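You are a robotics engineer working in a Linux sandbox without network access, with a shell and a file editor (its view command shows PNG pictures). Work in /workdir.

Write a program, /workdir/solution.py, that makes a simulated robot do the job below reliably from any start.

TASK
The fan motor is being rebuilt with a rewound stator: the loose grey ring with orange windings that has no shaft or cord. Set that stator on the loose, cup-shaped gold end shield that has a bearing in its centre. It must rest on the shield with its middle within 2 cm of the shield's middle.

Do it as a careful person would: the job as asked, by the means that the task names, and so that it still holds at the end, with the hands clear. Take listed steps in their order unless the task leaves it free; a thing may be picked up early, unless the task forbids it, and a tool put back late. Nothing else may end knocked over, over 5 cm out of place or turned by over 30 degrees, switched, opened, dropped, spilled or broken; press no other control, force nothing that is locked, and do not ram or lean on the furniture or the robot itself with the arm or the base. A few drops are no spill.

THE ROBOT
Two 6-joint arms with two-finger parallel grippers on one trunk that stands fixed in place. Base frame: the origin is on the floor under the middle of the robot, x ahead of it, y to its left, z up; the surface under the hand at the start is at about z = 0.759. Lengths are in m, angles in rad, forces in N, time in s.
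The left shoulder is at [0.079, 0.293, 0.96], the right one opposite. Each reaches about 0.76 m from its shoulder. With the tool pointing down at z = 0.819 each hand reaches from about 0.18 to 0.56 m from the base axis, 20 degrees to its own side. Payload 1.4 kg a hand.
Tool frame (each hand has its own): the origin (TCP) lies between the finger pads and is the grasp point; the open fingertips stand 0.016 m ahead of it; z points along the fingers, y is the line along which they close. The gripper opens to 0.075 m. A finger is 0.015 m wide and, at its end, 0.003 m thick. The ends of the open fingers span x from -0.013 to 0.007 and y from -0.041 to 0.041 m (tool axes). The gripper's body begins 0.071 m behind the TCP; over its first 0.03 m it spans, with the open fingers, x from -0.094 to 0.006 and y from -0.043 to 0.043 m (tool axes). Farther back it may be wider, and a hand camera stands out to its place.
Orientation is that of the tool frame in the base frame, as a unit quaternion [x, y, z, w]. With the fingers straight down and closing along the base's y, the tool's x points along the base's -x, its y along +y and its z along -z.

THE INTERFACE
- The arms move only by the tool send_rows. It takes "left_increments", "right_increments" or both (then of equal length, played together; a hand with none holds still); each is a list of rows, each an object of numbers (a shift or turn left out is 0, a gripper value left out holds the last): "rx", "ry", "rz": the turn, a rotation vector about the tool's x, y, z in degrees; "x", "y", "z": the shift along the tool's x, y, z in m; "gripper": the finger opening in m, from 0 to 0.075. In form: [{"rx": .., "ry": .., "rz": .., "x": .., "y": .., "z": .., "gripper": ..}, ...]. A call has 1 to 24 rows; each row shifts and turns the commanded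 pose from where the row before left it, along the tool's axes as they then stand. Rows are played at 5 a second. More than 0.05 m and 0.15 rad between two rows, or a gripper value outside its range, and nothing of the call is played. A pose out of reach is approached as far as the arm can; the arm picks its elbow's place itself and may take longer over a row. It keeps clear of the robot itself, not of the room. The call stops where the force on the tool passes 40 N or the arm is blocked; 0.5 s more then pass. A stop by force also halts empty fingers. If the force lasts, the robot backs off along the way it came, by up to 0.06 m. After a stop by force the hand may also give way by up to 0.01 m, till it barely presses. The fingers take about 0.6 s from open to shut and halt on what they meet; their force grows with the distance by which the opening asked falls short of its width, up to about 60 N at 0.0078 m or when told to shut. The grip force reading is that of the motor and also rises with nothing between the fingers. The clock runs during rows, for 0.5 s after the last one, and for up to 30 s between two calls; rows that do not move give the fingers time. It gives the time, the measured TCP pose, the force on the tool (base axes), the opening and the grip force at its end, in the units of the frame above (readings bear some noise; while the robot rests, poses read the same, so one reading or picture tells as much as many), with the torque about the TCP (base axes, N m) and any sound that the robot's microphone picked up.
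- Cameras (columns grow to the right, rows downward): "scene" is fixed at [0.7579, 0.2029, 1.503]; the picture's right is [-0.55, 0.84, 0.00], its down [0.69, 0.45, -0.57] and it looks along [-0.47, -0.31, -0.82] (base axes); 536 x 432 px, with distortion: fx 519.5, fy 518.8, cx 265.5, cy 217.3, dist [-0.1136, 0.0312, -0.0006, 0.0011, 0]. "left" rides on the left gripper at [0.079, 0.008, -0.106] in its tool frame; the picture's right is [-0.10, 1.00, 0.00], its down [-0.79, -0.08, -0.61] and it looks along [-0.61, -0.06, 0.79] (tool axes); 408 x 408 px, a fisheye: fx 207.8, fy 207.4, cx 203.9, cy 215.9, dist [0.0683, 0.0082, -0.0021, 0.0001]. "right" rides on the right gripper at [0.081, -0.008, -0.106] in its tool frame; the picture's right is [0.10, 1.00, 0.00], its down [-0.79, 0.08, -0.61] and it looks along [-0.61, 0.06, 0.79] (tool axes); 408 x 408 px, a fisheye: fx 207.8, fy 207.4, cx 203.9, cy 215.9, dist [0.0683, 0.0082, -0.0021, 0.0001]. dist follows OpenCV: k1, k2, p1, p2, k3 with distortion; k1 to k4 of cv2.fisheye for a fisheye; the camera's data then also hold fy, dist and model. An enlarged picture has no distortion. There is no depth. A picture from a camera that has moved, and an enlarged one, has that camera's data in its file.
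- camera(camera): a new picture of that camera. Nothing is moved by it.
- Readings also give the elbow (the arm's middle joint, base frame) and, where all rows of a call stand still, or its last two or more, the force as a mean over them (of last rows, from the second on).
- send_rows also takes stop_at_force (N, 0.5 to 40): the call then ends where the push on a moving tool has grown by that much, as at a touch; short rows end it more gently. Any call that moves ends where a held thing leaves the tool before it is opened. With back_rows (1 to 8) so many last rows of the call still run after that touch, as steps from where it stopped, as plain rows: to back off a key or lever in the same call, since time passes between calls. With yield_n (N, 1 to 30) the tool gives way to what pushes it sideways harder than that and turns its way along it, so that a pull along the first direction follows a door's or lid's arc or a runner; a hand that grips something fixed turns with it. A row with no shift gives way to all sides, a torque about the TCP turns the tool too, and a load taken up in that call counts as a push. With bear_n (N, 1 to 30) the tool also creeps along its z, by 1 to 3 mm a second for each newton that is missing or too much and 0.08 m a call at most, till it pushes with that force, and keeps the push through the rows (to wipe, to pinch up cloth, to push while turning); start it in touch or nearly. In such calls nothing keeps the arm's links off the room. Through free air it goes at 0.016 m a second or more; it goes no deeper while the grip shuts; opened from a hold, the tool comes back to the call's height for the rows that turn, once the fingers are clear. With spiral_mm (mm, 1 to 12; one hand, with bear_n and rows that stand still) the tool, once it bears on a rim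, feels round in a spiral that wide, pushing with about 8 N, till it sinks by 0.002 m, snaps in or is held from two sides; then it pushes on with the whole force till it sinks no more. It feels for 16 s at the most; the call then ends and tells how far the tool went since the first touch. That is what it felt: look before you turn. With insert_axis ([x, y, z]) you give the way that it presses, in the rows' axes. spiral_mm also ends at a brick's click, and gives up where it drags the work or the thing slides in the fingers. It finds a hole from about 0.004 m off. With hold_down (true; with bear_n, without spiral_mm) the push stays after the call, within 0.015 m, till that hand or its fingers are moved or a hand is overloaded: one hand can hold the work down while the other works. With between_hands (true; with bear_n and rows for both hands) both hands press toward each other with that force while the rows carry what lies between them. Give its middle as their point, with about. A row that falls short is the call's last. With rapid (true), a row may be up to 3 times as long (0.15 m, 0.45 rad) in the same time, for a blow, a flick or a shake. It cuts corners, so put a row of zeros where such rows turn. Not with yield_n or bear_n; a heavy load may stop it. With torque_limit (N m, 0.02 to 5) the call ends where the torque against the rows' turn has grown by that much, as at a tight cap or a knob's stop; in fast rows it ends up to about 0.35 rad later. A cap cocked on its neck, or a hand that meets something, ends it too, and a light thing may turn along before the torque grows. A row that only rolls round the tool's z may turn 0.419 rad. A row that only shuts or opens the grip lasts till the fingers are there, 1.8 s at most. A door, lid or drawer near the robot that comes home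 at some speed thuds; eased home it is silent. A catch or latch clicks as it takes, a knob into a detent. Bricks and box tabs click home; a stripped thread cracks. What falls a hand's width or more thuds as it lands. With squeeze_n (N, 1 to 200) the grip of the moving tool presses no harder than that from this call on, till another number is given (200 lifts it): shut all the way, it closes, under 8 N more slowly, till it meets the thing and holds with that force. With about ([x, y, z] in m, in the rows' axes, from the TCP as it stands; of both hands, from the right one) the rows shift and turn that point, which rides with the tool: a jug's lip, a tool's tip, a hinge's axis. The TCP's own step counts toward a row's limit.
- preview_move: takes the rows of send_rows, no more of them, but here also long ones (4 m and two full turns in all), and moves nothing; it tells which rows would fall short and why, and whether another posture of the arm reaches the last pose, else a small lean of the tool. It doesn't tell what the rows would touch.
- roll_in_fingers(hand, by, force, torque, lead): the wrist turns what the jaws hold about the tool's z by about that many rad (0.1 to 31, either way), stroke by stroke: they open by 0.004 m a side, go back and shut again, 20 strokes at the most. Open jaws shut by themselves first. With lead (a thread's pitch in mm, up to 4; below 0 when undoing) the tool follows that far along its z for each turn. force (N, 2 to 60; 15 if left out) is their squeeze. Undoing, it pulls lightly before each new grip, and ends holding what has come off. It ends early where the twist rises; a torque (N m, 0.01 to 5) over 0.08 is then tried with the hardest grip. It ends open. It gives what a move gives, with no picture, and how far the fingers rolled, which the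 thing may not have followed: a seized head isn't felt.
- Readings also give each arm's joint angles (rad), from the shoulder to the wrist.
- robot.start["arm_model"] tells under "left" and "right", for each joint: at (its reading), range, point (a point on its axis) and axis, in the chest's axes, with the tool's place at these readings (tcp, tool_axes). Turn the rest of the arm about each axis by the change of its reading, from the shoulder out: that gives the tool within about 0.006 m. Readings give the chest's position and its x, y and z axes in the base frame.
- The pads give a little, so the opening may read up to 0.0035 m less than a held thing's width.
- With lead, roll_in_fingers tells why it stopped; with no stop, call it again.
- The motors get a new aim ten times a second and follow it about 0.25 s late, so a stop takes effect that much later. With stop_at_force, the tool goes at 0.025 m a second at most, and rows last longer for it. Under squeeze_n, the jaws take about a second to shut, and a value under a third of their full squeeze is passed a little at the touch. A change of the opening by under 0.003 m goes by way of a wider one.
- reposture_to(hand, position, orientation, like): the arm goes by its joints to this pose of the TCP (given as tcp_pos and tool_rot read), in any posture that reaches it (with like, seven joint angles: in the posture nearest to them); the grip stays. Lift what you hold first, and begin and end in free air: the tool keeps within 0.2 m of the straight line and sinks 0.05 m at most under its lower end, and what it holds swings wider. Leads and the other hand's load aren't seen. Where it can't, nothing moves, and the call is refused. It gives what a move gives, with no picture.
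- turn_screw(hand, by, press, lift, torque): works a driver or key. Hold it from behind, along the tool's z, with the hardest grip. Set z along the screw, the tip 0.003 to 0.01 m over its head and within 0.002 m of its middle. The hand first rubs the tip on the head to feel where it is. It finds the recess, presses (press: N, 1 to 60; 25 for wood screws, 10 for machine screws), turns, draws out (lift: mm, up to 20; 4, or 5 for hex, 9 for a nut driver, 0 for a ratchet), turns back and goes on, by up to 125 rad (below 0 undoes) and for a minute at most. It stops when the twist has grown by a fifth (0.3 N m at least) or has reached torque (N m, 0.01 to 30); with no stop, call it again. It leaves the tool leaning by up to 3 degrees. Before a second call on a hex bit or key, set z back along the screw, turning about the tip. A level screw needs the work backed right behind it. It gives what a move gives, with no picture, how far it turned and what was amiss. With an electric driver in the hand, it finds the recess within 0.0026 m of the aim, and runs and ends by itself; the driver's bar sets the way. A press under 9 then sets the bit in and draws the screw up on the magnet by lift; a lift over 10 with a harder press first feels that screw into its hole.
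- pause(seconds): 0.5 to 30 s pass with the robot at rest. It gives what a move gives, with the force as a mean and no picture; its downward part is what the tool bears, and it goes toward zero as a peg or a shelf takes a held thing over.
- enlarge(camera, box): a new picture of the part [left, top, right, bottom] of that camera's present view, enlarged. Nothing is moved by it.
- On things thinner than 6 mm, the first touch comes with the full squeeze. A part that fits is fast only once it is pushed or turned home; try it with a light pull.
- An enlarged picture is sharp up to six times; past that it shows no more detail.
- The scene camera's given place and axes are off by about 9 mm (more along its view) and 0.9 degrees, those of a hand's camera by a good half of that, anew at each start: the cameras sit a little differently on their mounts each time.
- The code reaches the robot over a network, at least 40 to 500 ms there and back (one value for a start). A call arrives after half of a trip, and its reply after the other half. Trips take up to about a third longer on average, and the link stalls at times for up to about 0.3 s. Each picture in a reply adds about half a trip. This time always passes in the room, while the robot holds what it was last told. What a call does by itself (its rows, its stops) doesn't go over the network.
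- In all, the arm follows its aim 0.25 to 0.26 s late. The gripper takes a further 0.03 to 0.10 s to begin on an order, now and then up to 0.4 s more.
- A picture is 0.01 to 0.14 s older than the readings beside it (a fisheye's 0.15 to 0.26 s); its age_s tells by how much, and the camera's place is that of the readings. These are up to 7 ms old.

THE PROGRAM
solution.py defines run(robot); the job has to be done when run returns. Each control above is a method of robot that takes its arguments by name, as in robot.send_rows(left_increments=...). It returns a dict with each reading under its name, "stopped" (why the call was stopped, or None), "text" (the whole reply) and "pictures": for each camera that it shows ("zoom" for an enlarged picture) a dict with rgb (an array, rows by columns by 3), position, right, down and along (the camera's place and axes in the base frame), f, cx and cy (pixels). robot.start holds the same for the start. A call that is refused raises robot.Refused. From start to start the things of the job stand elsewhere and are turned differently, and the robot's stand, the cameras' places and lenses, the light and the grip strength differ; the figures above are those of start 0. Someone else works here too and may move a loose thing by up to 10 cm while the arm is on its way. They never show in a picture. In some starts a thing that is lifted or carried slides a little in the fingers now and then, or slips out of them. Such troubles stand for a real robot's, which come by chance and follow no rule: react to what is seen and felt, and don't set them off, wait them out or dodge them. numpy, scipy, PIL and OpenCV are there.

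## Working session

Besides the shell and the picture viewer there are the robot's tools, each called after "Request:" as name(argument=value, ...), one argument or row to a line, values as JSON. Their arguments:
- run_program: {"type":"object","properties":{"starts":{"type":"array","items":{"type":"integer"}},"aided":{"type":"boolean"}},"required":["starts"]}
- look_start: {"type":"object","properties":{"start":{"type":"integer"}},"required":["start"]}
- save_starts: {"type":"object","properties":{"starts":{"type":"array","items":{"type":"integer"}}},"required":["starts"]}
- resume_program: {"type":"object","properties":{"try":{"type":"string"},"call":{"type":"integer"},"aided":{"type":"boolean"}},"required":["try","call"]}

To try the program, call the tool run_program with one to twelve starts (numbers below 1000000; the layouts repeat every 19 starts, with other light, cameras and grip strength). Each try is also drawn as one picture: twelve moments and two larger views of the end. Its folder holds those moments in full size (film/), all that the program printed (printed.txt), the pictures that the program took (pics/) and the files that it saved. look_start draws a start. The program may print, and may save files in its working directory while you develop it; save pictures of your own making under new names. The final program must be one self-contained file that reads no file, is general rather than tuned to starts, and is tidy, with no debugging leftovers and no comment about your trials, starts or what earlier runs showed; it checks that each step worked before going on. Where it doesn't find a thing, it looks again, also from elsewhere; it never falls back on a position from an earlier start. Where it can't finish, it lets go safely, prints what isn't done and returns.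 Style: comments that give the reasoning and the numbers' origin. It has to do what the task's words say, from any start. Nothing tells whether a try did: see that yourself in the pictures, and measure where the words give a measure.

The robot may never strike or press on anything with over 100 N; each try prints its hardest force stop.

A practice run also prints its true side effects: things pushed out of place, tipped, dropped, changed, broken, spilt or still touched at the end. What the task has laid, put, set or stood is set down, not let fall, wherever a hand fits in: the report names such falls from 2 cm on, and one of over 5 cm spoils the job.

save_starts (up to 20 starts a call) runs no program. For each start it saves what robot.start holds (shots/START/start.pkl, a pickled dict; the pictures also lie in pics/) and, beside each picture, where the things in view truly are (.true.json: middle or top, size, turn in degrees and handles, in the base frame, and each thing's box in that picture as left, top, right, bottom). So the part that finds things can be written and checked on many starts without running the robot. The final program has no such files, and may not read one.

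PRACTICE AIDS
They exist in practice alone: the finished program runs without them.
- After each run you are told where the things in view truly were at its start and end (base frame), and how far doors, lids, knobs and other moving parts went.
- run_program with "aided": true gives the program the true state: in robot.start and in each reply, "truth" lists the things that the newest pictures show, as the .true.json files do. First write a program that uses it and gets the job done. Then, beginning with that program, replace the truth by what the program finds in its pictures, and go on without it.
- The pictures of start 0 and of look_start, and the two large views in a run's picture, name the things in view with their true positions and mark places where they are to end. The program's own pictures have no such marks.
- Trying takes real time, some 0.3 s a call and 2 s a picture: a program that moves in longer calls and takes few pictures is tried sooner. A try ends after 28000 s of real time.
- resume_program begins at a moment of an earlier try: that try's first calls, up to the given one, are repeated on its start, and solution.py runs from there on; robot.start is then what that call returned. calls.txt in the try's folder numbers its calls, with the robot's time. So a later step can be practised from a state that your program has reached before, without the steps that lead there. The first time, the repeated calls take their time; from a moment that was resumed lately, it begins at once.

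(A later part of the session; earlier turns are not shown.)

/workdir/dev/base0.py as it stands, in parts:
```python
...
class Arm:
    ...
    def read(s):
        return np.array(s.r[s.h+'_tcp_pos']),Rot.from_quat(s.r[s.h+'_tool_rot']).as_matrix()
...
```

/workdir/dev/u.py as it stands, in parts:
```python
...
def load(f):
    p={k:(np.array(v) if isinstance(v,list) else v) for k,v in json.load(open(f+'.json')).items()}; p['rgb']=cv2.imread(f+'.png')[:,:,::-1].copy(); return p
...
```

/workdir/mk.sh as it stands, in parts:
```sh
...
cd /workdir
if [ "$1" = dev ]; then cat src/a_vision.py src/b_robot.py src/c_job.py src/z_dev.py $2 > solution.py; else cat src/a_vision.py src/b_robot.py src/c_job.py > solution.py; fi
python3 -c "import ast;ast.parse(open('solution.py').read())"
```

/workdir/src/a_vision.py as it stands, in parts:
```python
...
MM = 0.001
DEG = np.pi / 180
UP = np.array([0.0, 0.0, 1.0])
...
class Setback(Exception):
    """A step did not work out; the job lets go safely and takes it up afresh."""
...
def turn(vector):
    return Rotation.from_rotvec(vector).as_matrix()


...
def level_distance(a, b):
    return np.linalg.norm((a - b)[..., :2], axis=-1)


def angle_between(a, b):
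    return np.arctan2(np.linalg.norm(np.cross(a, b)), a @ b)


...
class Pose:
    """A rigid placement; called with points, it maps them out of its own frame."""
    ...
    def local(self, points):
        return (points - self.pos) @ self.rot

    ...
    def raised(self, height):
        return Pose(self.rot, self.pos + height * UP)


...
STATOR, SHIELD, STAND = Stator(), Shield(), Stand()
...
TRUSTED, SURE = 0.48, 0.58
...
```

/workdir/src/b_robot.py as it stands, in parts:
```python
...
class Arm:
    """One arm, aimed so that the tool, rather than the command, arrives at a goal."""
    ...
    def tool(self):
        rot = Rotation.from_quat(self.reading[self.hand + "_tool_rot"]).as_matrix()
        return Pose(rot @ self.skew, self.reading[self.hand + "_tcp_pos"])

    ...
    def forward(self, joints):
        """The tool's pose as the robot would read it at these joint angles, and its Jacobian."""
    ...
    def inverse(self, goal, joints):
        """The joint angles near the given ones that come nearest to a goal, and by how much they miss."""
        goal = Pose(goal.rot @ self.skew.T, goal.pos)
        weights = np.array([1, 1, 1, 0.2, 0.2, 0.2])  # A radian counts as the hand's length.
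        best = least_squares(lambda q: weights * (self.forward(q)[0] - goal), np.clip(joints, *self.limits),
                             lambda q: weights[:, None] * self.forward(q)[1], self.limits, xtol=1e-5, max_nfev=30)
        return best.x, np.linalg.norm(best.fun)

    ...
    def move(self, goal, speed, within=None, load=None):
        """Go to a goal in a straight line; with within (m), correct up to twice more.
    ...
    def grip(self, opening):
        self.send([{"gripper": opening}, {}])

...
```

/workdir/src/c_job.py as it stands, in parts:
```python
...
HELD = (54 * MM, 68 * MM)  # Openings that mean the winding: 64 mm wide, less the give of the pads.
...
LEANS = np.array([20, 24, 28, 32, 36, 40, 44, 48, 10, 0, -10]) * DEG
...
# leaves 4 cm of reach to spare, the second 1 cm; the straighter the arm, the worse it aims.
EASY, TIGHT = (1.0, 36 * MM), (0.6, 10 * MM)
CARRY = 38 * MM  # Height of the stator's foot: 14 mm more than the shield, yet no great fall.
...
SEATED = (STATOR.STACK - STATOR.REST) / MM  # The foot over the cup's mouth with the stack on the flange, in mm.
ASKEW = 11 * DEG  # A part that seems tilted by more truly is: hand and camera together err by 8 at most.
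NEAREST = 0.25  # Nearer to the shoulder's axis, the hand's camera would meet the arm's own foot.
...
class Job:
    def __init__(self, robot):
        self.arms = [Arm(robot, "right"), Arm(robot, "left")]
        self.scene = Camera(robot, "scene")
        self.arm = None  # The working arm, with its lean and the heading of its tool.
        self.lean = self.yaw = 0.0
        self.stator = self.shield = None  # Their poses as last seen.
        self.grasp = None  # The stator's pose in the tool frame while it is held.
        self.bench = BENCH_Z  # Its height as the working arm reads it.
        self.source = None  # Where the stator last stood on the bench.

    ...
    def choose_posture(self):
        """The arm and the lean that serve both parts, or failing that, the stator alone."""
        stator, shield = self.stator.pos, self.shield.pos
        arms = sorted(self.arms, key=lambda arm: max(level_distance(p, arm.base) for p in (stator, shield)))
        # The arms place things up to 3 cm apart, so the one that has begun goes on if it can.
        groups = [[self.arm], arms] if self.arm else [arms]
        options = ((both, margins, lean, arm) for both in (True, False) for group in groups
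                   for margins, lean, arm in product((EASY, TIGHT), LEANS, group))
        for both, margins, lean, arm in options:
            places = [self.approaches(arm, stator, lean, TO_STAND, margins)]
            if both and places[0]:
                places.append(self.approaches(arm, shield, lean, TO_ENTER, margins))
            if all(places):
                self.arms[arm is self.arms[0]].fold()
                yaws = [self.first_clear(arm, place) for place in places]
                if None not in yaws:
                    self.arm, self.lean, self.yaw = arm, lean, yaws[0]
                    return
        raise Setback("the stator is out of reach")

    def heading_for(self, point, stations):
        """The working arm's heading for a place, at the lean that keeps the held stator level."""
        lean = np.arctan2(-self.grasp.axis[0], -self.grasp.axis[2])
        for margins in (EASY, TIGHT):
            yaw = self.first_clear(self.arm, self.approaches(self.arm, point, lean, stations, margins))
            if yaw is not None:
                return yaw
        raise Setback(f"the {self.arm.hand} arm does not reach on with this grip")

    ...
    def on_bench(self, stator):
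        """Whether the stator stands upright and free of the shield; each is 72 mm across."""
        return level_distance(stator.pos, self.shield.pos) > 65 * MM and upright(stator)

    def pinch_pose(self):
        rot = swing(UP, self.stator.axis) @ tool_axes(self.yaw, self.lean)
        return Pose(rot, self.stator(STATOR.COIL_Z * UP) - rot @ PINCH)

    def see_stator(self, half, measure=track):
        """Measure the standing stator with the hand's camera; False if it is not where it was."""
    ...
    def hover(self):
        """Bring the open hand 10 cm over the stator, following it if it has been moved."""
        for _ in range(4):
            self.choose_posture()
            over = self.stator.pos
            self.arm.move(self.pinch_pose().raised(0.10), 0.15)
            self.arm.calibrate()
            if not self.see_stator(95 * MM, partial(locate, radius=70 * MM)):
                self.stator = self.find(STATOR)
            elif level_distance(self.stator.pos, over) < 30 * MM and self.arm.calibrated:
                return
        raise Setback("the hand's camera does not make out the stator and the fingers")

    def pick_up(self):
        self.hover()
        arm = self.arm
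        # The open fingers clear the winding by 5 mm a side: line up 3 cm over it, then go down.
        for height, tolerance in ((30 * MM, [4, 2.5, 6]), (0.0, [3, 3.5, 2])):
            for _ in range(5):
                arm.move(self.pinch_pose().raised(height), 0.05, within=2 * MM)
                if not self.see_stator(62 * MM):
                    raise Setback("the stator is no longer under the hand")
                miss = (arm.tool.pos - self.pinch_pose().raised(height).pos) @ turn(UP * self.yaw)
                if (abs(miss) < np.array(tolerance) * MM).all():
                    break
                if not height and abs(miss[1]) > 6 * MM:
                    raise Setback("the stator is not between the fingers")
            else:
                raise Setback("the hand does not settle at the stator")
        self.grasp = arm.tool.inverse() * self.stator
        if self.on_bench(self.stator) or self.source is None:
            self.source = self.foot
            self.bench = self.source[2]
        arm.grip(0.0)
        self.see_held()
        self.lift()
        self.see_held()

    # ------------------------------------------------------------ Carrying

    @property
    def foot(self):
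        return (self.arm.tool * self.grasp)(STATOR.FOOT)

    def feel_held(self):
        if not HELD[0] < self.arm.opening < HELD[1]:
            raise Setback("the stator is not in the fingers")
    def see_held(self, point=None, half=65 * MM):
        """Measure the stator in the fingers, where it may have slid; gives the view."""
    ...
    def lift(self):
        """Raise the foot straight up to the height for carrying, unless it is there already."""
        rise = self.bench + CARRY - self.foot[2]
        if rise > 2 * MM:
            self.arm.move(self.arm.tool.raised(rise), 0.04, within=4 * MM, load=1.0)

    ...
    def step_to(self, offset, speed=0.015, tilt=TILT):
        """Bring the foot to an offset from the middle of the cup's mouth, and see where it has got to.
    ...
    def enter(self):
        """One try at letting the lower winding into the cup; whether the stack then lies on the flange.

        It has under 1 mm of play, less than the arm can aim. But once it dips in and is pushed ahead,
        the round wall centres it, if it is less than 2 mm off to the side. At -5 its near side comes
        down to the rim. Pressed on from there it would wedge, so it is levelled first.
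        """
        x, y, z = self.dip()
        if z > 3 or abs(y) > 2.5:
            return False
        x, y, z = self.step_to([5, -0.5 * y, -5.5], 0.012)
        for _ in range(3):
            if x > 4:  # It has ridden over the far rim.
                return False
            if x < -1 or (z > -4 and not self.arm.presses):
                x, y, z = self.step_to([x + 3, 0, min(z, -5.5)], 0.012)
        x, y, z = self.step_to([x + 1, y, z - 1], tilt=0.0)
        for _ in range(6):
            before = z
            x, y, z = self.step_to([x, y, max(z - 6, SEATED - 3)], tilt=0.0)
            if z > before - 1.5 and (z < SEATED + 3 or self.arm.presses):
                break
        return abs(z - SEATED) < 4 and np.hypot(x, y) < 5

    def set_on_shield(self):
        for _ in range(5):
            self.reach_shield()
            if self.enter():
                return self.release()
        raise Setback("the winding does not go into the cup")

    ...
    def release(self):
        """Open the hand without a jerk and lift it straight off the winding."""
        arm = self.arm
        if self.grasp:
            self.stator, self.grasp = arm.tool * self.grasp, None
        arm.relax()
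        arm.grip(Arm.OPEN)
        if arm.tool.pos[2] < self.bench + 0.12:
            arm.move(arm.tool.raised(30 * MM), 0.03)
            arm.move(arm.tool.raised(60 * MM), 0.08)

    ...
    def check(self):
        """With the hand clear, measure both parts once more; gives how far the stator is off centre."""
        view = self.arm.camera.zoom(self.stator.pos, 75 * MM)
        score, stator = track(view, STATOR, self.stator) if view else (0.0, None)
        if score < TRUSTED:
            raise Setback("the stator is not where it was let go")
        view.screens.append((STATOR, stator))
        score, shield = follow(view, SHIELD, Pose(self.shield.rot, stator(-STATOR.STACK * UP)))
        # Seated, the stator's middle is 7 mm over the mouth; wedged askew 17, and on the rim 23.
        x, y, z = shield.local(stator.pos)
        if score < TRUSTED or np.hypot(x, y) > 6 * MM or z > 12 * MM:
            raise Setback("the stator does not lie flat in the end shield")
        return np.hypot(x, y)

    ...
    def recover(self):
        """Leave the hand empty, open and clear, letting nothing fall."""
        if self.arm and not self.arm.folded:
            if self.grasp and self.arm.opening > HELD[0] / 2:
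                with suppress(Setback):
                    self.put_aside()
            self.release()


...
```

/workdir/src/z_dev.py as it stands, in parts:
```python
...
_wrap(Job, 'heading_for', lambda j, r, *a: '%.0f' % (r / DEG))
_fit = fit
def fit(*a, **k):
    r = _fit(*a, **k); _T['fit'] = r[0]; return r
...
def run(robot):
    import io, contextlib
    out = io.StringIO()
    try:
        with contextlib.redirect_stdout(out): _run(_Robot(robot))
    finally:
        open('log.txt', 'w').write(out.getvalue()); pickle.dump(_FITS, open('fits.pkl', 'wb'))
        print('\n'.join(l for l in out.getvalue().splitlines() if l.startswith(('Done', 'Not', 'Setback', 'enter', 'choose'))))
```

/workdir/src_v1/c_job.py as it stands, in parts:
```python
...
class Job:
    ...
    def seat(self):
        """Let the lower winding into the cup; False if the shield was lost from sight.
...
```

```bash
cd /workdir && head -60 runs/021_start127/log.txt; cat runs/021_start127/calls.txt | head -60
```

```text
   #0 locate stator 0.71 at [442.7 -70.9 789.6] moved [ 3.7 -1.9  7.6] tilt 0 cpu 0.7 t 0 T [456. -70. 782.] 0 [414. 110.]
   #1 locate shield 0.68 at [408.2  91.8 793.1] moved [-6.8 -1.2 10.1] tilt 4 cpu 0.5 t 6 T [456. -70. 782.] 0 [414. 110.]
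choose_posture left lean 24 yaw -44
calibrate [  72.9    6.7 -104. ] score 0.94
   #2 locate stator 0.64 at [453.  -90.  792.3] moved [ 16.5 -23.1  10.3] tilt 4 cpu 0.7 t 14 T [456. -70. 782.] 0 [414. 110.]
   #3 track stator 0.74 at [454.1 -81.4 791.4] moved [2.1 0.7 0.7] tilt 0 cpu 0.1 t 18 T [456. -70. 782.] 0 [414. 110.]
   #4 track stator 0.71 at [454.  -81.6 791.2] moved [-0.  -0.3 -0.2] tilt 0 cpu 0.2 t 22 T [456. -70. 782.] 0 [414. 110.]
Setback: the stator is not in the fingers.
heading_for -44
set_down [454.2 -82.2 772.7]
   #5 locate stator 0.72 at [442.1 -69.9 789.5] moved [ 6.1 -3.9  7.5] tilt 0 cpu 0.6 t 46 T [456. -69. 782.] 0 [414. 110.]
   #6 locate shield 0.66 at [400.1 105.6 793.3] moved [ 9.1 -2.4 10.3] tilt 0 cpu 0.6 t 46 T [456. -69. 782.] 0 [414. 110.]
choose_posture left lean 20 yaw -44
calibrate [  73.1    6.7 -104.3] score 0.94
   #7 locate stator 0.67 at [451.3 -80.7 791.8] moved [ 15.4 -14.8   9.8] tilt 0 cpu 0.6 t 54 T [456. -69. 782.] 0 [414. 110.]
   #8 track stator 0.73 at [453.  -79.9 791. ] moved [ 2.1  1.1 -0.7] tilt 0 cpu 0.1 t 60 T [456. -69. 782.] 0 [414. 110.]
   #9 track stator 0.73 at [453.2 -80.6 790.6] moved [-0.2 -0.8 -0.5] tilt 0 cpu 0.2 t 64 T [456. -69. 782.] 0 [414. 110.]
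   #10 track stator 0.72 at [453.2 -80.4 790.4] moved [0.2 0.2 0.1] tilt 0 cpu 0.1 t 67 T [456. -69. 782.] 0 [414. 110.]
see_held off [0.2 0.  0.1] turned 0.1 opening 63.0
   #11 track stator 0.72 at [454.6 -80.3 832.1] moved [ 0.1 -0.1 -0.1] tilt 0 cpu 0.2 t 74 T [456. -70. 821.] 0 [414. 110.]
see_held off [0.1 0.  0.2] turned 0.1 opening 63.0
heading_for -38
   #12 track stator 0.73 at [421.6  17.  827.8] moved [ 0. -0. -0.] tilt 0 cpu 0.2 t 78 T [422.  27. 820.] 0 [414. 110.]
see_held off [0.1 0.  0.2] turned 0.1 opening 63.0
heading_for -29
   #13 track stator 0.70 at [426.   96.2 828.2] moved [-0.  -0.1 -0.1] tilt 0 cpu 0.1 t 82 T [425. 104. 822.] 0 [414. 110.]
see_held off [ 0.2 -0.   0.3] turned 0.1 opening 63.0
   #14 locate shield 0.63 at [414.  102.8 790.2] moved [ 23.1 -11.5   7.2] tilt 1 cpu 0.7 t 82 T [425. 104. 822.] 0 [414. 110.]
heading_for -29
   #15 track stator 0.69 at [450.   80.7 832.5] moved [ 0.1 -0.1 -0.1] tilt 1 cpu 0.1 t 85 T [451.  90. 827.] 2 [414. 110.]
see_held off [ 0.1 -0.   0.4] turned 0.1 opening 63.0
   #16 locate shield 0.66 at [412.4 101.  790.4] moved [-1.1 -1.   0.1] tilt 1 cpu 0.7 t 85 T [451.  90. 827.] 2 [414. 110.]
   #17 track stator 0.72 at [411.  103.  829.1] moved [-0.   0.2  0.3] tilt 8 cpu 0.2 t 89 T [411. 110. 825.] 8 [414. 110.]
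see_held off [0.2 0.1 0.1] turned 0.1 opening 63.0
   #18 follow shield 0.63 at [413.2 102.6 788.5] moved [-0.   0.9 -1.6] tilt 1 cpu 0.1 t 89 T [411. 110. 825.] 8 [414. 110.]
step_to [-5.  0. 15.] -> [-5.5 -0.7 17.8] true [-5.8 -1.5 19. ] F [-2.2, 0.4, -4.7] elbow 1.66
   #19 track stator 0.68 at [411.4 103.  811. ] moved [-0. -0.  0.] tilt 8 cpu 0.2 t 94 T [412. 111. 807.] 8 [414. 110.]
see_held off [0.2 0.  0.1] turned 0.1 opening 63.0
   #20 follow shield 0.62 at [413. 102. 788.] moved [-0.2 -0.6 -0.5] tilt 1 cpu 0.1 t 94 T [412. 111. 807.] 8 [414. 110.]
step_to [-5.  0.  0.] -> [-5.1  0.2  0.2] true [-5.4 -0.1  1. ] F [-0.5, -0.2, -1.8] elbow 1.71
   #21 track stator 0.71 at [418.  100.  803.9] moved [-0.  0. -0.] tilt 9 cpu 0.2 t 98 T [418. 108. 800.] 8 [415. 109.]
see_held off [0.2 0.1 0.1] turned 0.1 opening 63.0
   #22 follow shield 0.61 at [414.5 101.3 788. ] moved [ 1.5 -0.7  0. ] tilt 1 cpu 0.1 t 98 T [418. 108. 800.] 8 [415. 109.]
step_to [ 5.  -0.1 -5.5] -> [ 0.3  0.5 -6.9] true [-0.1  0.6 -6. ] F [-4.7, 2.4, -4.1] elbow 1.67
   #23 track stator 0.67 at [417.6 100.4 801.1] moved [ 0.  -0.1  0. ] tilt 0 cpu 0.2 t 101 T [417. 108. 795.] 0 [417. 108.]
see_held off [0.2 0.  0.1] turned 0.2 opening 63.0
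   #24 follow shield 0.72 at [417.2 100.1 790.1] moved [ 2.7 -1.2  2.1] tilt 2 cpu 0.1 t 101 T [417. 108. 795.] 0 [417. 108.]
step_to [ 1.3  0.5 -7.9] -> [  0.3   0.5 -12. ] true [  0.   0. -11.] F [3.1, -2.1, -4.7] elbow 1.89
   #25 track stator 0.64 at [417.3 100.6 796.2] moved [ 0. -0. -0.] tilt 0 cpu 0.1 t 105 T [417. 109. 791.] 0 [417. 108.]
see_held off [0.2 0.  0.1] turned 0.3 opening 63.0
   #26 follow shield 0.83 at [417.1  99.8 789.2] moved [-0.1 -0.3 -0.9] tilt 1 cpu 0.1 t 105 T [417. 109. 791.] 0 [417. 108.]
step_to [  0.3   0.5 -18. ] -> [ -0.1   0.8 -16. ] true [ -0.5   0.9 -15. ] F [-3.5, 1.3, -2.7] elbow 1.90
   #27 track stator 0.64 at [419.3  99.6 795.8] moved [-0.  0.  0.] tilt 0 cpu 0.1 t 108 T [419. 108. 790.] 0 [417. 108.]
see_held off [0.2 0.  0.1] turned 0.2 opening 63.0
   #28 follow shield 0.76 at [417.5  99.7 789.5] moved [ 0.4 -0.1  0.3] tilt 2 cpu 0.1 t 108 T [419. 108. 790.] 0 [417. 108.]
step_to [ -0.1   0.8 -19. ] -> [  1.8   0.7 -16.6] true [  1.7   1.  -16. ] F [-3.4, 2.0, -2.7] elbow 1.90
enter True
   #29 track stator 0.61 at [418.4 101.  795.8] moved [-0.9  1.5 -0. ] tilt 0 cpu 0.1 t 116 T [419. 108. 790.] 0 [417. 108.]
   #30 follow shield 0.79 at [417.  100.8 788.6] moved [-1.4 -0.3 -0.3] tilt 2 cpu 0.1 t 116 T [419. 108. 790.] 0 [417. 108.]
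Done: the stator rests in the end shield, 2 mm off its middle.
1 0.2 s camera
2 0.7 s camera
3 1.2 s camera
4 1.7 s enlarge
5 2.6 s camera
6 3.3 s camera
7 3.9 s camera
8 5.6 s pause
9 5.8 s enlarge
10 8.1 s reposture_to
11 8.2 s preview_move
12 8.4 s preview_move
13 11.3 s send_rows
14 12.4 s pause
15 12.5 s enlarge
16 13.9 s pause
17 14.0 s enlarge
18 17.3 s send_rows
19 18.5 s pause
20 18.6 s enlarge
21 20.5 s send_rows
22 21.3 s send_rows
23 22.5 s pause
24 22.6 s enlarge
25 24.7 s send_rows
26 27.7 s send_rows
27 28.6 s send_rows
28 28.8 s preview_move
29 29.6 s send_rows
30 31.4 s send_rows
31 32.5 s send_rows
32 33.5 s send_rows
33 34.6 s send_rows
34 35.7 s send_rows
35 36.7 s send_rows
36 37.8 s send_rows
37 38.8 s send_rows
38 40.5 s send_rows
39 41.8 s send_rows
40 44.0 s send_rows
41 45.9 s send_rows
42 46.1 s camera
43 46.6 s camera
44 47.1 s enlarge
45 48.0 s camera
46 48.6 s camera
47 49.3 s enlarge
48 50.3 s preview_move
49 50.5 s preview_move
50 51.3 s send_rows
51 52.5 s pause
52 52.6 s enlarge
53 53.9 s pause
54 54.1 s enlarge
55 57.2 s send_rows
56 58.3 s send_rows
57 59.2 s send_rows
58 60.4 s pause
59 60.6 s enlarge
60 62.7 s send_rows
```

```bash
cd /workdir && cp solution.py solution_keep.py && cat > solution.py <<'E'
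def run(robot):
    print(robot.start['text'][:900])
    for k in range(3):
        r = robot.pause(seconds=0.5)
        print(r['clock'], r['left_opening'], r['left_gripper_force'], r['right_opening'], r['right_gripper_force'])
E
for d in runs/021_start124 runs/021_start125 runs/021_start126 runs/021_start128; do echo $d; sed -n 18,34p $d/calls.txt | tr '\n' ';'; echo; done
```

```text
runs/021_start124
18 16.1 s send_rows;19 17.1 s send_rows;20 18.2 s pause;21 18.3 s enlarge;22 20.5 s send_rows;23 21.3 s send_rows;24 22.3 s send_rows;25 23.4 s pause;26 23.5 s enlarge;27 24.9 s send_rows;28 26.0 s pause;29 26.1 s enlarge;30 28.9 s send_rows;31 30.0 s pause;32 30.1 s enlarge;33 31.2 s send_rows;34 31.3 s preview_move;
runs/021_start125
18 24.3 s pause;19 24.6 s enlarge;20 28.4 s send_rows;21 29.7 s pause;22 30.1 s enlarge;23 32.5 s send_rows;24 33.8 s send_rows;25 35.1 s pause;26 35.5 s enlarge;27 37.4 s send_rows;28 38.8 s pause;29 39.1 s enlarge;30 42.3 s send_rows;31 43.3 s send_rows;32 44.6 s pause;33 45.0 s enlarge;34 45.7 s preview_move;
runs/021_start126
18 22.9 s send_rows;19 24.0 s send_rows;20 25.4 s pause;21 25.9 s enlarge;22 28.3 s send_rows;23 29.3 s send_rows;24 30.8 s pause;25 31.1 s enlarge;26 33.5 s send_rows;27 34.8 s pause;28 35.2 s enlarge;29 39.3 s send_rows;30 40.4 s send_rows;31 41.7 s pause;32 42.1 s enlarge;33 42.9 s preview_move;34 45.3 s send_rows;
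runs/021_start128
18 21.8 s send_rows;19 22.8 s send_rows;20 23.9 s send_rows;21 25.2 s pause;22 25.6 s enlarge;23 28.0 s send_rows;24 29.0 s send_rows;25 30.2 s send_rows;26 31.6 s pause;27 31.9 s enlarge;28 33.6 s send_rows;29 36.4 s send_rows;30 36.8 s preview_move;31 37.9 s send_rows;32 39.8 s send_rows;33 41.0 s send_rows;34 42.3 s send_rows;
```

Request:
resume_program(
  try="021_start127",
  call=25,
)

```text
start 127: the program ran to its end; ended at 28 s after 3 calls; force stops 0; side effects: spare stator is still touched; picture: runs/022_start127/film.png
truly, at the start (base frame, m): rewound stator middle [0.456, -0.07, 0.782], turned -48.0 degrees; front end shield middle [0.414, 0.11, 0.771], turned -16.0 degrees; left front guard clip middle [0.464, 0.453, 0.838], turned to 90.0 degrees (shut 0.0, open 90.0); worn bearing middle [0.52, 0.367, 0.763], turned -45.0 degrees; plain yoke clamp middle [0.629, 0.175, 0.763], turned 67.0 degrees; motor cover middle [0.55, 0.46, 0.865], turned 42.0 degrees
truly, at the end (base frame, m): rewound stator middle [0.457, -0.07, 0.782], turned -45.0 degrees; front end shield middle [0.414, 0.11, 0.771], turned -16.0 degrees; long self-tapping screw middle [0.58, 0.169, 0.763], turned -109.0 degrees; plain yoke clamp middle [0.629, 0.175, 0.763], turned 67.0 degrees; motor screw middle [0.617, 0.188, 0.763], turned 138.0 degrees; cross-head screwdriver middle [0.832, 0.164, 0.771], turned 88.0 degrees; green motor lead middle [0.792, 0.221, 0.768]
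truly, parts that move: left front guard clip turns from 0 (shut) to 90 (open) degrees: 90 at the start, 90 to 90 on the way, 90 at the end
clock: 24.7
left_tcp_pos: [0.4506, -0.0786, 0.8155]
left_tool_rot: [0.361, 0.902, -0.107, 0.21]
left_wrist_force: [0.0, -0.6, 1.7]
left_mean force: [-0.11, -0.04, 1.54]
left_ft_torque: [0.06, 0.04, -0.05]
left_opening: 0.0727
left_gripper_force: 51.7
left_joint angles: [0.756, 0.925, 0.0, 1.164, 0.578, 1.525, 0.005]
left_elbow: [0.226, 0.1422, 1.1181]
right_tcp_pos: [0.1691, -0.3649, 1.0297]
right_tool_rot: [0.254, 0.93, -0.072, 0.256]
right_wrist_force: [0.2, -0.2, 1.8]
right_mean force: [-0.01, -1.03, 1.85]
right_ft_torque: [0.01, 0.05, 0.04]
right_opening: 0.075
right_gripper_force: 0.1
right_joint angles: [-0.534, -0.848, 0.0, 2.145, 1.307, 1.573, -0.002]
right_elbow: [-0.0946, -0.2096, 1.1348]
left joints allow a turn about the tool's z of: [2.094, -2.094]
chest position: [-0.0001, 0.0, 0.96]
chest axes: [[1.0, 0.0, 0.0], [0.0, 1.0, 0.0], [0.0, 0.0, 1.0]]
25.8 0.0727 51.6 0.075 0.0
26.9 0.0727 52.0 0.075 0.0
28.1 0.0727 52.0 0.075 0.2
```

```bash
cd /workdir && cp solution_keep.py solution.py && cat dev/show.py && python3 dev/show.py 500 3 021_start128:39,51,53,57,58,59
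```

```text
from u import *
# show.py size cols run:idx,idx ...
sz=int(sys.argv[1]); ims=[]
for a in sys.argv[3:]:
    r,ids=a.split(':'); F=pickle.load(open('/workdir/runs/%s/fits.pkl'%r,'rb'))
    ims+=[draw(view_of(F[int(i)]),[(part_of(F[int(i)]),Pose(*F[int(i)]['pose']))],'%s #%s %.2f'%(r[9:],i,F[int(i)]['score']),sz) for i in ids.split(',')]
sheet(ims,int(sys.argv[2]))
```

View /workdir/dev/a.png

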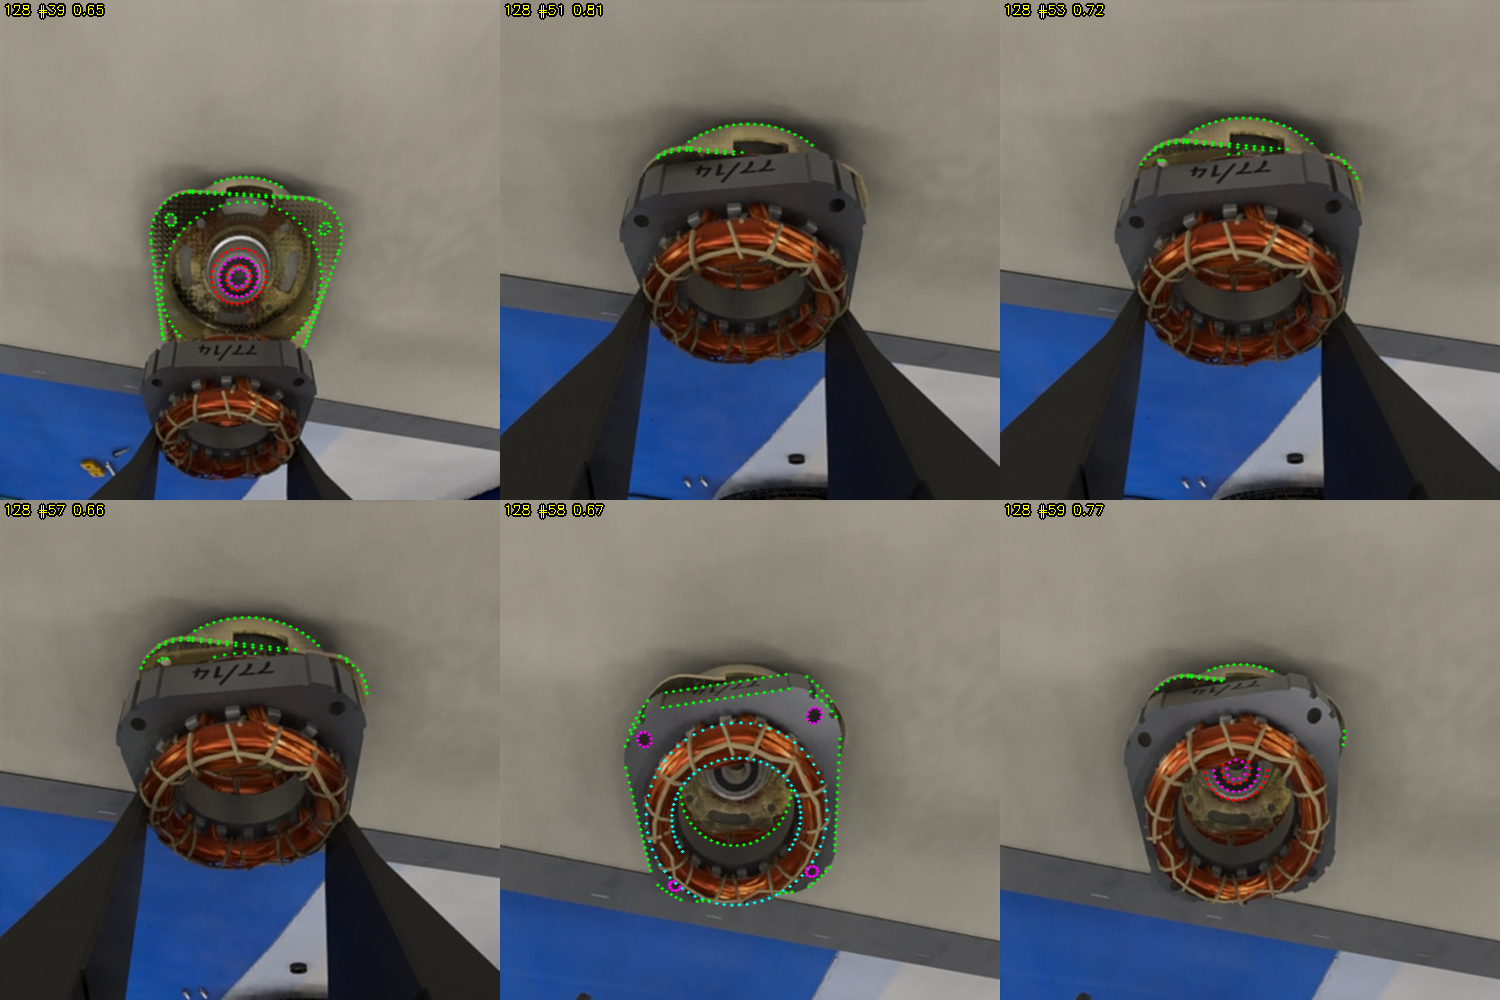

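```bash
cd /workdir/dev && cat u.py && cat > e50.py <<'E'
from u import *
import glob
np.set_printoptions(precision=1, suppress=True)
# the last two fits of each finished run: relative pose as check sees it
for d in sorted(glob.glob('/workdir/runs/02[01]_start*')):
    F=pickle.load(open(d+'/fits.pkl','rb'))
    a,b=Pose(*F[-2]['pose']),Pose(*F[-1]['pose'])
    cam=Pose(*F[-1]['cam']); yaw=np.arctan2(*(a.pos-cam.pos)[1::-1])
    ax=turn(UP*yaw)
    t=F[-1]['truth']['rewound stator']
    print(d[-3:], 'rel', b.local(a.pos)*1e3, 'stator tilt', a.axis@ax/DEG*[1,1,0], 'shield tilt', b.axis@ax/DEG*[1,1,0], 'rel tilt %.1f'%(angle_between(a.axis,b.axis)/DEG), 'scores %.2f %.2f'%(F[-2]['score'],F[-1]['score']), t['centre'][2], t['tilt'])
E
python3 e50.py; grep -h -B6 "enter True" ../runs/02[01]_start*/log.txt | grep step_to
```

```text
import sys,pickle,json,glob,time; import numpy as np,cv2
np.set_printoptions(precision=1,suppress=True,linewidth=200)
exec(''.join(open('/workdir/src/'+f).read() for f in ('a_vision.py','b_robot.py','c_job.py')))
def load(f):
    p={k:(np.array(v) if isinstance(v,list) else v) for k,v in json.load(open(f+'.json')).items()}; p['rgb']=cv2.imread(f+'.png')[:,:,::-1].copy(); return p
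def plain(p): return View(p,Pose(Rotation.from_matrix(np.array([p[k] for k in('right','down','along')]).T).as_matrix(),p['position']))
def view_of(F):
    return View(F['pic'],Pose(*F['cam']),[(STATOR if t is None else Fingers(2*t[1]),Pose(r,p)) for t,r,p in F['screens']])
def part_of(F): return STATOR if F['part']=='stator' else SHIELD
def draw(view,items,txt='',sz=400):
    k=sz/max(view.size); im=cv2.resize(view.picture['rgb'][:,:,::-1],None,fx=k,fy=k,interpolation=cv2.INTER_CUBIC)
    c=np.zeros((sz,sz,3),np.uint8); c[:im.shape[0],:im.shape[1]]=im[:sz,:sz]
    for part,pose in items:
        e=view.edges(part,pose)
        for (u,v),kk in zip(e[1],e[4]): cv2.circle(c,(int(((u+.5)*k-.5)*16),int(((v+.5)*k-.5)*16)),int(16*sz/500),[(0,255,0),(255,0,255),(0,0,255),(255,255,0)][kk],-1,cv2.LINE_AA,4)
    cv2.putText(c,txt,(3,14),0,.45,(0,0,0),3);cv2.putText(c,txt,(3,14),0,.45,(0,255,255),1); return c
def sheet(ims,cols,f='/workdir/dev/a.png'):
    ims=list(ims)
    while len(ims)%cols: ims.append(ims[0]*0)
    cv2.imwrite(f,np.vstack([np.hstack(ims[i:i+cols]) for i in range(0,len(ims),cols)]))
114 rel [ 1.2 -0.   6.1] stator tilt [ 0.1 -0.1  0. ] shield tilt [-0.2 -0.3  0. ] rel tilt 0.3 scores 0.65 0.67 0.79 0
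115 rel [1.4 0.2 6.1] stator tilt [0.1 0.  0. ] shield tilt [ 0.  -0.1  0. ] rel tilt 0.2 scores 0.64 0.81 0.79 0
116 rel [1.6 1.1 6.3] stator tilt [0.1 0.2 0. ] shield tilt [-0.3  0.4  0. ] rel tilt 0.5 scores 0.59 0.71 0.79 0
117 rel [-0.6 -1.8  4.9] stator tilt [ 0.2 -0.6  0. ] shield tilt [-0.2 -1.7  0. ] rel tilt 1.2 scores 0.60 0.77 0.79 0
118 rel [0.7 0.1 7.8] stator tilt [ 0.2 -0.6  0. ] shield tilt [-1.  -0.4  0. ] rel tilt 1.1 scores 0.69 0.79 0.79 0
119 rel [1.  0.9 6.2] stator tilt [-0.  -0.1  0. ] shield tilt [-0.2 -0.2  0. ] rel tilt 0.2 scores 0.67 0.81 0.79 0
120 rel [0.9 0.2 6.1] stator tilt [-0.  -0.5  0. ] shield tilt [ 0.  -0.5  0. ] rel tilt 0.0 scores 0.63 0.75 0.79 0
121 rel [ 0.4 -1.1  5.3] stator tilt [-0.1  0.2  0. ] shield tilt [-0.1  0.2  0. ] rel tilt 0.1 scores 0.58 0.84 0.79 0
122 rel [ 1.3 -0.   6.5] stator tilt [ 0.1 -0.2  0. ] shield tilt [-0.1 -0.2  0. ] rel tilt 0.2 scores 0.66 0.79 0.79 0
123 rel [-0.6 -0.5  6.6] stator tilt [ 0.5 -0.2  0. ] shield tilt [-0.1 -0.3  0. ] rel tilt 0.6 scores 0.55 0.91 0.79 0
124 rel [ 0.4 -1.5  7. ] stator tilt [ 0.  -0.2  0. ] shield tilt [-0.4 -0.1  0. ] rel tilt 0.5 scores 0.63 0.73 0.79 0
125 rel [0.8 0.5 5.7] stator tilt [ 0.  -0.1  0. ] shield tilt [ 0.1 -0.2  0. ] rel tilt 0.1 scores 0.67 0.76 0.79 0
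126 rel [ 2.2 -0.2  6. ] stator tilt [ 0.4 -0.2  0. ] shield tilt [ 0.5 -0.5  0. ] rel tilt 0.3 scores 0.63 0.68 0.79 0
127 rel [-1.5 -0.7  7.2] stator tilt [ 0.2 -0.3  0. ] shield tilt [-1.  -1.1  0. ] rel tilt 1.4 scores 0.61 0.79 0.79 0
128 rel [-0.   0.3  9.3] stator tilt [-3.9  0.3  0. ] shield tilt [ 0.1 -0.2  0. ] rel tilt 4.0 scores 0.67 0.77 0.793 4
129 rel [ 0.6 -0.1  6.9] stator tilt [0.3 0.1 0. ] shield tilt [-0.2  0.1  0. ] rel tilt 0.5 scores 0.66 0.75 0.79 0
130 rel [ 0.6 -0.9  6.9] stator tilt [ 0.5 -0.8  0. ] shield tilt [ 0.1 -0.1  0. ] rel tilt 0.8 scores 0.62 0.69 0.79 0
131 rel [-0.9 -1.5  6.5] stator tilt [ 0.4 -0.1  0. ] shield tilt [ 0.1 -0.1  0. ] rel tilt 0.4 scores 0.67 0.71 0.79 0
132 rel [1.4 0.2 5.7] stator tilt [-0.1  0.   0. ] shield tilt [0.2 0.1 0. ] rel tilt 0.2 scores 0.68 0.76 0.79 0
step_to [  2.1  -0.1 -19. ] -> [  2.    0.2 -16.9] true [  0.7   0.7 -16. ] F [-3.9, -2.6, -1.5] elbow 1.39
step_to [  2.    0.2 -19. ] -> [  1.9   0.2 -16.8] true [  0.7   0.7 -16. ] F [-5.3, -3.9, -1.1] elbow 1.39
step_to [  1.6   0.6 -19. ] -> [  1.4   0.3 -17.2] true [  0.   0. -16.] F [1.1, 0.6, 1.7] elbow 2.37
step_to [  1.4   0.3 -19. ] -> [  1.4   0.3 -17.1] true [  0.   0. -16.] F [1.1, -1.3, 1.1] elbow 2.37
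step_to [  1.4  -0.3 -16.9] -> [  1.2  -0.1 -15.5] true [  0.   0. -16.] F [-2.2, -3.8, -1.7] elbow 1.66
step_to [  1.2  -0.1 -19. ] -> [  1.8   0.2 -15.3] true [  0.8   0.6 -16. ] F [0.5, 0.1, 1.0] elbow 1.66
step_to [  0.5  -0.5 -11.2] -> [  1.3  -0.6 -16.1] true [ -0.4   0.  -16. ] F [2.9, 3.7, -5.4] elbow 1.64
step_to [  1.3  -0.6 -19. ] -> [  1.7  -0.5 -16.2] true [  0.   0. -16.] F [1.0, 0.7, -1.4] elbow 1.65
step_to [  1.9  -0.5 -15.5] -> [  1.8   0.6 -16.5] true [ -0.4   0.  -15. ] F [-1.2, -0.1, -1.6] elbow 2.46
step_to [  1.8   0.6 -19. ] -> [  1.8   0.6 -17. ] true [ -0.4   0.  -16. ] F [-1.5, -3.7, -1.0] elbow 2.45
step_to [  1.1  -0.2 -19. ] -> [  1.4   0.2 -16.8] true [  0.7   0.7 -16. ] F [-1.8, -1.8, -1.3] elbow 2.39
step_to [  1.4   0.2 -19. ] -> [  1.4   0.3 -16.9] true [  0.7   0.7 -16. ] F [1.6, -0.8, 3.8] elbow 2.39
step_to [  1.8   0.3 -19. ] -> [  2.    0.8 -17.4] true [  1.    0.3 -16. ] F [-2.1, 0.0, 2.3] elbow 2.65
step_to [  2.    0.8 -19. ] -> [  2.2   0.8 -17.9] true [  1.    0.3 -16. ] F [-0.8, -1.6, 3.9] elbow 2.65
step_to [  1.2   0.  -19. ] -> [  1.3   0.3 -17.1] true [  1.4   0.3 -16. ] F [-1.4, -0.3, 0.0] elbow 2.01
step_to [  1.3   0.3 -19. ] -> [  1.1   0.2 -17.2] true [  0.8  -0.5 -16. ] F [0.5, -0.5, 2.5] elbow 2.01
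step_to [  0.5   0.8 -18.8] -> [  1.4   0.3 -16.8] true [  0.8  -0.7 -16. ] F [0.4, -0.1, -0.9] elbow 2.00
step_to [  1.4   0.3 -19. ] -> [  1.6  -0.  -16.8] true [  1.4   0.1 -16. ] F [-0.9, -1.5, 1.4] elbow 2.00
step_to [  1.4  -0.  -19. ] -> [  1.5   0.2 -17.2] true [  0.9  -0.4 -16. ] F [-4.2, -2.7, -2.2] elbow 2.19
step_to [  1.5   0.2 -19. ] -> [  1.5   0.2 -17.2] true [  0.9  -0.4 -16. ] F [0.7, -0.1, 1.0] elbow 2.20
step_to [  1.   -0.3 -17.8] -> [  1.   -0.9 -15.9] true [  1.2  -1.2 -16. ] F [-5.3, -4.0, -2.8] elbow 1.35
step_to [  1.   -0.9 -19. ] -> [  1.4  -0.5 -16.1] true [  1.8  -0.5 -16. ] F [-0.8, -1.5, -0.3] elbow 1.35
step_to [  1.1  -0.6 -16.9] -> [  1.3  -0.5 -16.2] true [  1.    0.1 -16. ] F [-3.5, -3.9, -1.9] elbow 1.17
step_to [  1.3  -0.5 -19. ] -> [  1.4  -0.4 -16.3] true [  1.    0.1 -16. ] F [-0.4, -1.7, -0.3] elbow 1.17
step_to [  1.3  -1.1 -15.9] -> [  1.3   0.1 -15.1] true [  0.7   0.7 -16. ] F [-3.5, -2.6, -1.1] elbow 2.13
step_to [  1.3   0.1 -19. ] -> [  1.9  -0.4 -15.1] true [  0.7  -0.7 -16. ] F [-0.3, 0.1, 0.3] elbow 2.13
step_to [  0.3   0.5 -18. ] -> [ -0.1   0.8 -16. ] true [ -0.5   0.9 -15. ] F [-3.5, 1.3, -2.7] elbow 1.90
step_to [ -0.1   0.8 -19. ] -> [  1.8   0.7 -16.6] true [  1.7   1.  -16. ] F [-3.4, 2.0, -2.7] elbow 1.90
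step_to [  0.6  -0.1 -16.3] -> [  1.1  -0.1 -10.8] true [  0.8   0.7 -11. ] F [-5.3, -6.5, -1.2] elbow 0.92
step_to [  1.1  -0.1 -16.8] -> [  1.8  -0.  -12.3] true [  1.4  -0.1 -11. ] F [-1.9, -3.8, 1.5] elbow 0.92
step_to [  1.7  -0.9 -18.2] -> [  1.6  -1.  -12.1] true [  1.7  -1.  -11. ] F [-5.6, -3.8, 0.5] elbow 1.69
step_to [  1.6  -1.  -18.1] -> [  1.5  -0.9 -12.1] true [  0.3  -1.4 -11. ] F [-1.6, -1.2, 4.3] elbow 1.68
step_to [ -0.5  -0.5 -19. ] -> [  1.6  -0.6 -15. ] true [  1.    0.3 -16. ] F [-2.4, -0.5, 1.8] elbow 2.54
step_to [  1.6  -0.6 -19. ] -> [  1.6  -0.3 -15. ] true [  1.    0.3 -16. ] F [-5.0, 0.9, 8.0] elbow 2.54
step_to [ -0.1  -0.5 -16.3] -> [  0.5   0.1 -13.8] true [  1.4   0.  -16. ] F [-2.4, -3.3, -2.5] elbow 2.04
step_to [  0.5   0.1 -19. ] -> [  0.3  -0.  -13.9] true [  0.7   0.7 -16. ] F [-5.2, -5.6, 0.7] elbow 2.03
step_to [  1.   -0.6 -16.1] -> [  1.   -0.3 -16.4] true [  0.7  -0.7 -16. ] F [-5.4, -5.1, -2.6] elbow 1.19
step_to [  1.   -0.3 -19. ] -> [  1.   -0.4 -16.2] true [  0.7  -0.7 -16. ] F [-5.0, -3.5, -0.7] elbow 1.19
```

```bash
cd /workdir && cat src/x_exp.py dev/e31.py && cp -r src src_v3 && python3 - <<'E'
import re
p='src/c_job.py'; s=open(p).read()
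old=s[s.index("    def pick_up(self):"):s.index("    # ------------------------------------------------------------ Carrying")]
new='''    def line_up(self, height, tolerance):
        """Bring the open hand to this height over the pinch, within mm ahead, to the side and up."""
        for _ in range(5):
            self.arm.move(self.pinch_pose().raised(height), 0.05, within=2 * MM)
            if not self.see_stator(62 * MM):
                raise Setback("the stator is no longer under the hand")
            miss = (self.arm.tool.pos - self.pinch_pose().raised(height).pos) @ turn(UP * self.yaw) / MM
            if (abs(miss) < tolerance).all():
                return
            if height < STATOR.REST and abs(miss[1]) > 6:
                raise Setback("the stator is not between the fingers")
        raise Setback("the hand does not settle at the stator")

    def pick_up(self):
        self.hover()
        arm = self.arm
        # The open fingers clear the winding by 5 mm a side: line up 3 cm over it, then go down.
        self.line_up(30 * MM, [4, 2.5, 6])
        for height in (0.5 * MM, 3 * MM):
            self.line_up(height, [3, 3.5, 1.7])
            stator = arm.tool.inverse() * self.stator
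            arm.grip(0.0)
            if arm.opening < HELD[1]:
                break
            arm.grip(Arm.OPEN)  # The very tips have caught the stack, which is 73 mm wide.
        self.grasp = stator
        if self.on_bench(self.stator) or self.source is None:
            self.source = self.foot
            self.bench = self.source[2]
        self.see_held()
        self.aloft = True
        self.lift()
        self.see_held()

'''
s=s.replace(old,new)
s=s.replace("""        self.grasp = None  # The stator's pose in the tool frame while it is held.
""","""        self.grasp = None  # The stator's pose in the tool frame while it is held.
        self.aloft = False  # Whether it has been lifted, so that it would fall if let go.
""")
s=s.replace("""            if self.grasp and self.arm.opening > HELD[0] / 2:""","""            if self.aloft and self.arm.opening > HELD[0] / 2:""")
s=s.replace("""            self.stator, self.grasp = arm.tool * self.grasp, None
""","""            self.stator, self.grasp, self.aloft = arm.tool * self.grasp, None, False
""")
s=s.replace("level_distance(self.stator.pos, over) < 30 * MM","level_distance(self.stator.pos, over) < 15 * MM")
old=s[s.index("        x, y, z = self.step_to([x + 1, y, z - 1], tilt=0.0)"):s.index("    def set_on_shield")]
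new='''        return self.lower(*self.step_to([x + 1, y, z - 1], tilt=0.0))

    def lower(self, x, y, z):
        """Let the level stator down from this offset as far as it goes; whether it is then deep in the cup."""
        for _ in range(8):
            before = z
            x, y, z = self.step_to([x, y, max(z - 6, SEATED - 3)], tilt=0.0)
            if z > before - 1.5:
                if z < SEATED + 2.8 or (self.arm.presses and z > DEEP):
                    break
                if self.arm.presses:  # Where it rubs the wall, it can catch 5 mm short of its seat.
                    x, y, z = self.step_to([-0.5 * x, -0.5 * y, z], tilt=0.0)
        return z < DEEP and np.hypot(x, y) < 5

'''
s=s.replace(old,new)
s=s.replace('''ASKEW = 11''','''DEEP = SEATED + 7  # From here down the winding's widest part is inside the cup.
ASKEW = 11''')
s=s.replace('''        # Seated, the stator's middle is 7 mm over the mouth; wedged askew 17, and on the rim 23.
        x, y, z = shield.local(stator.pos)
        if score < TRUSTED or np.hypot(x, y) > 6 * MM or z > 12 * MM:
''','''        # Seated, the stator's middle is 7 mm over the mouth, good to 2 mm and 1.5 degrees. With one
        # side caught on the wall it is 3 mm higher and tilts by 4 degrees.
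        x, y, z = shield.local(stator.pos)
        tilt = angle_between(stator.axis, shield.axis)
        if score < TRUSTED or np.hypot(x, y) > 6 * MM or z > 11 * MM or tilt > 2.8 * DEG:
''')
s=s.replace("EASY, TIGHT = (1.0, 36 * MM), (0.6, 10 * MM)","MARGINS = (1.3, 36 * MM), (1.0, 36 * MM), (0.6, 10 * MM)")
s=s.replace("product((EASY, TIGHT), LEANS, group)","product(MARGINS, LEANS, group)").replace("for margins in (EASY, TIGHT):","for margins in MARGINS:")
open(p,'w').write(s)
p='src/z_dev.py'; s=open(p).read()
s=s.replace("_fit = fit\n","""_MOVES = []
_shift = Arm.shift_aim
def _shift_aim(a, aim, speed):
    import sys
    f = sys._getframe(1); ctx = []
    while f: ctx.append(f.f_code.co_name); f = f.f_back
    loc = sys._getframe(1).f_locals
    rec = dict(hand=a.hand, aim0=a.aim.copy(), q0=a.joints, aim1=aim.copy(), way=a.way.copy(), load=a.load, speed=speed, ctx=ctx, target=loc.get('target'), now=loc.get('now'),
               F0=a.reading[a.hand + '_wrist_force'], tool0=a.tool.pos)
    _shift(a, aim, speed)
    rec.update(q1=a.joints, now1=a.inverse(a.tool, a.joints)[0], F1=a.reading[a.hand + '_wrist_force'], tool1=a.tool.pos, J=a.forward(a.joints)[1], goal=loc['goal'].pos if 'goal' in loc else None)
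    _MOVES.append(rec)
Arm.shift_aim = _shift_aim
_fit = fit
""")
s=s.replace("pickle.dump(_FITS, open('fits.pkl', 'wb'))","pickle.dump(_FITS, open('fits.pkl', 'wb')); pickle.dump(_MOVES, open('moves.pkl', 'wb'))")
open(p,'w').write(s)
E
./mk.sh dev; cd dev; python3 e31.py 2>&1 | tail -22
```

```text
_bias = [0.0]
_st = Job.step_to
def _biased(self, offset, *a, **k):
    r = _st(self, [offset[0], offset[1] + _bias[0], offset[2]], *a, **k)
    _T['fmax'] = max(_T.get('fmax', -9), self.arm.reading[self.arm.hand + '_wrist_force'][2]); _T['n'] = _T.get('n', 0) + 1
    return r - [0, _bias[0], 0]
Job.step_to = _biased
def _many(self):
    if _T.get('k', 0) > 3: _T['k'] = 3
    for b in (0, 1.2, -1.2, 0)[_T.get('k', 0):]:
        _bias[0] = b; _T['k'] = _T.get('k', 0) + 1; _T['fmax'] = -9; _T['n'] = 0
        self.reach_shield(); p = np.array(_T['front end shield']['centre'])
        ok = Job.enter.__closure__[[c for c in range(3) if callable(Job.enter.__closure__[c].cell_contents) and getattr(Job.enter.__closure__[c].cell_contents, '__name__', '') == 'enter'][0]].cell_contents(self)
        print('enter bias %.1f %s n %d F %.0f moved %.0f z %.0f' % (b, ok, _T['n'], _T['fmax'], np.linalg.norm(p - _T['front end shield']['centre']) * 1e3, _T['rewound stator']['centre'][2] * 1e3))
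    self.release()
Job.set_on_shield = _many
from u import *
class R:
    def __init__(s,st): s.start=st
    def preview_move(s,**k): return {'text':''}
def things(s):
    return sum([ (lambda j: j if isinstance(j,list) else j.get('things',j))(json.load(open(f))) for f in glob.glob(f'../shots/{s}/pics/*.true.json')],[])
Arm.fold=lambda s:None
for s in range(19):
    j=Job(R(pickle.load(open(f'../shots/{s}/start.pkl','rb')))); T={t['name']:t for t in things(s)}
    j.stator=Pose(np.eye(3),T['rewound stator']['centre']); j.shield=Pose(np.eye(3),np.array(T['front end shield']['centre'])+[0,0,.012])
    t=time.time(); j.choose_posture(); print(s,j.arm.hand,round(j.lean/DEG),round(j.yaw/DEG),'%.1fs'%(time.time()-t))
0 right 40 22 0.3s
1 right 20 -23 0.2s
2 right 48 19 0.3s
3 right 44 12 0.6s
4 right 20 -25 0.1s
5 right 20 -15 0.1s
6 right 20 -21 0.2s
7 right 20 -71 0.1s
8 right 20 -58 0.2s
9 right 20 -57 0.2s
10 right 32 18 0.4s
11 right 40 15 0.5s
12 right 44 25 0.5s
13 left 36 -43 0.6s
14 right 36 14 0.2s
15 right 36 22 0.2s
16 left 40 -42 0.6s
17 right 44 18 0.2s
18 right 40 29 0.2s
```

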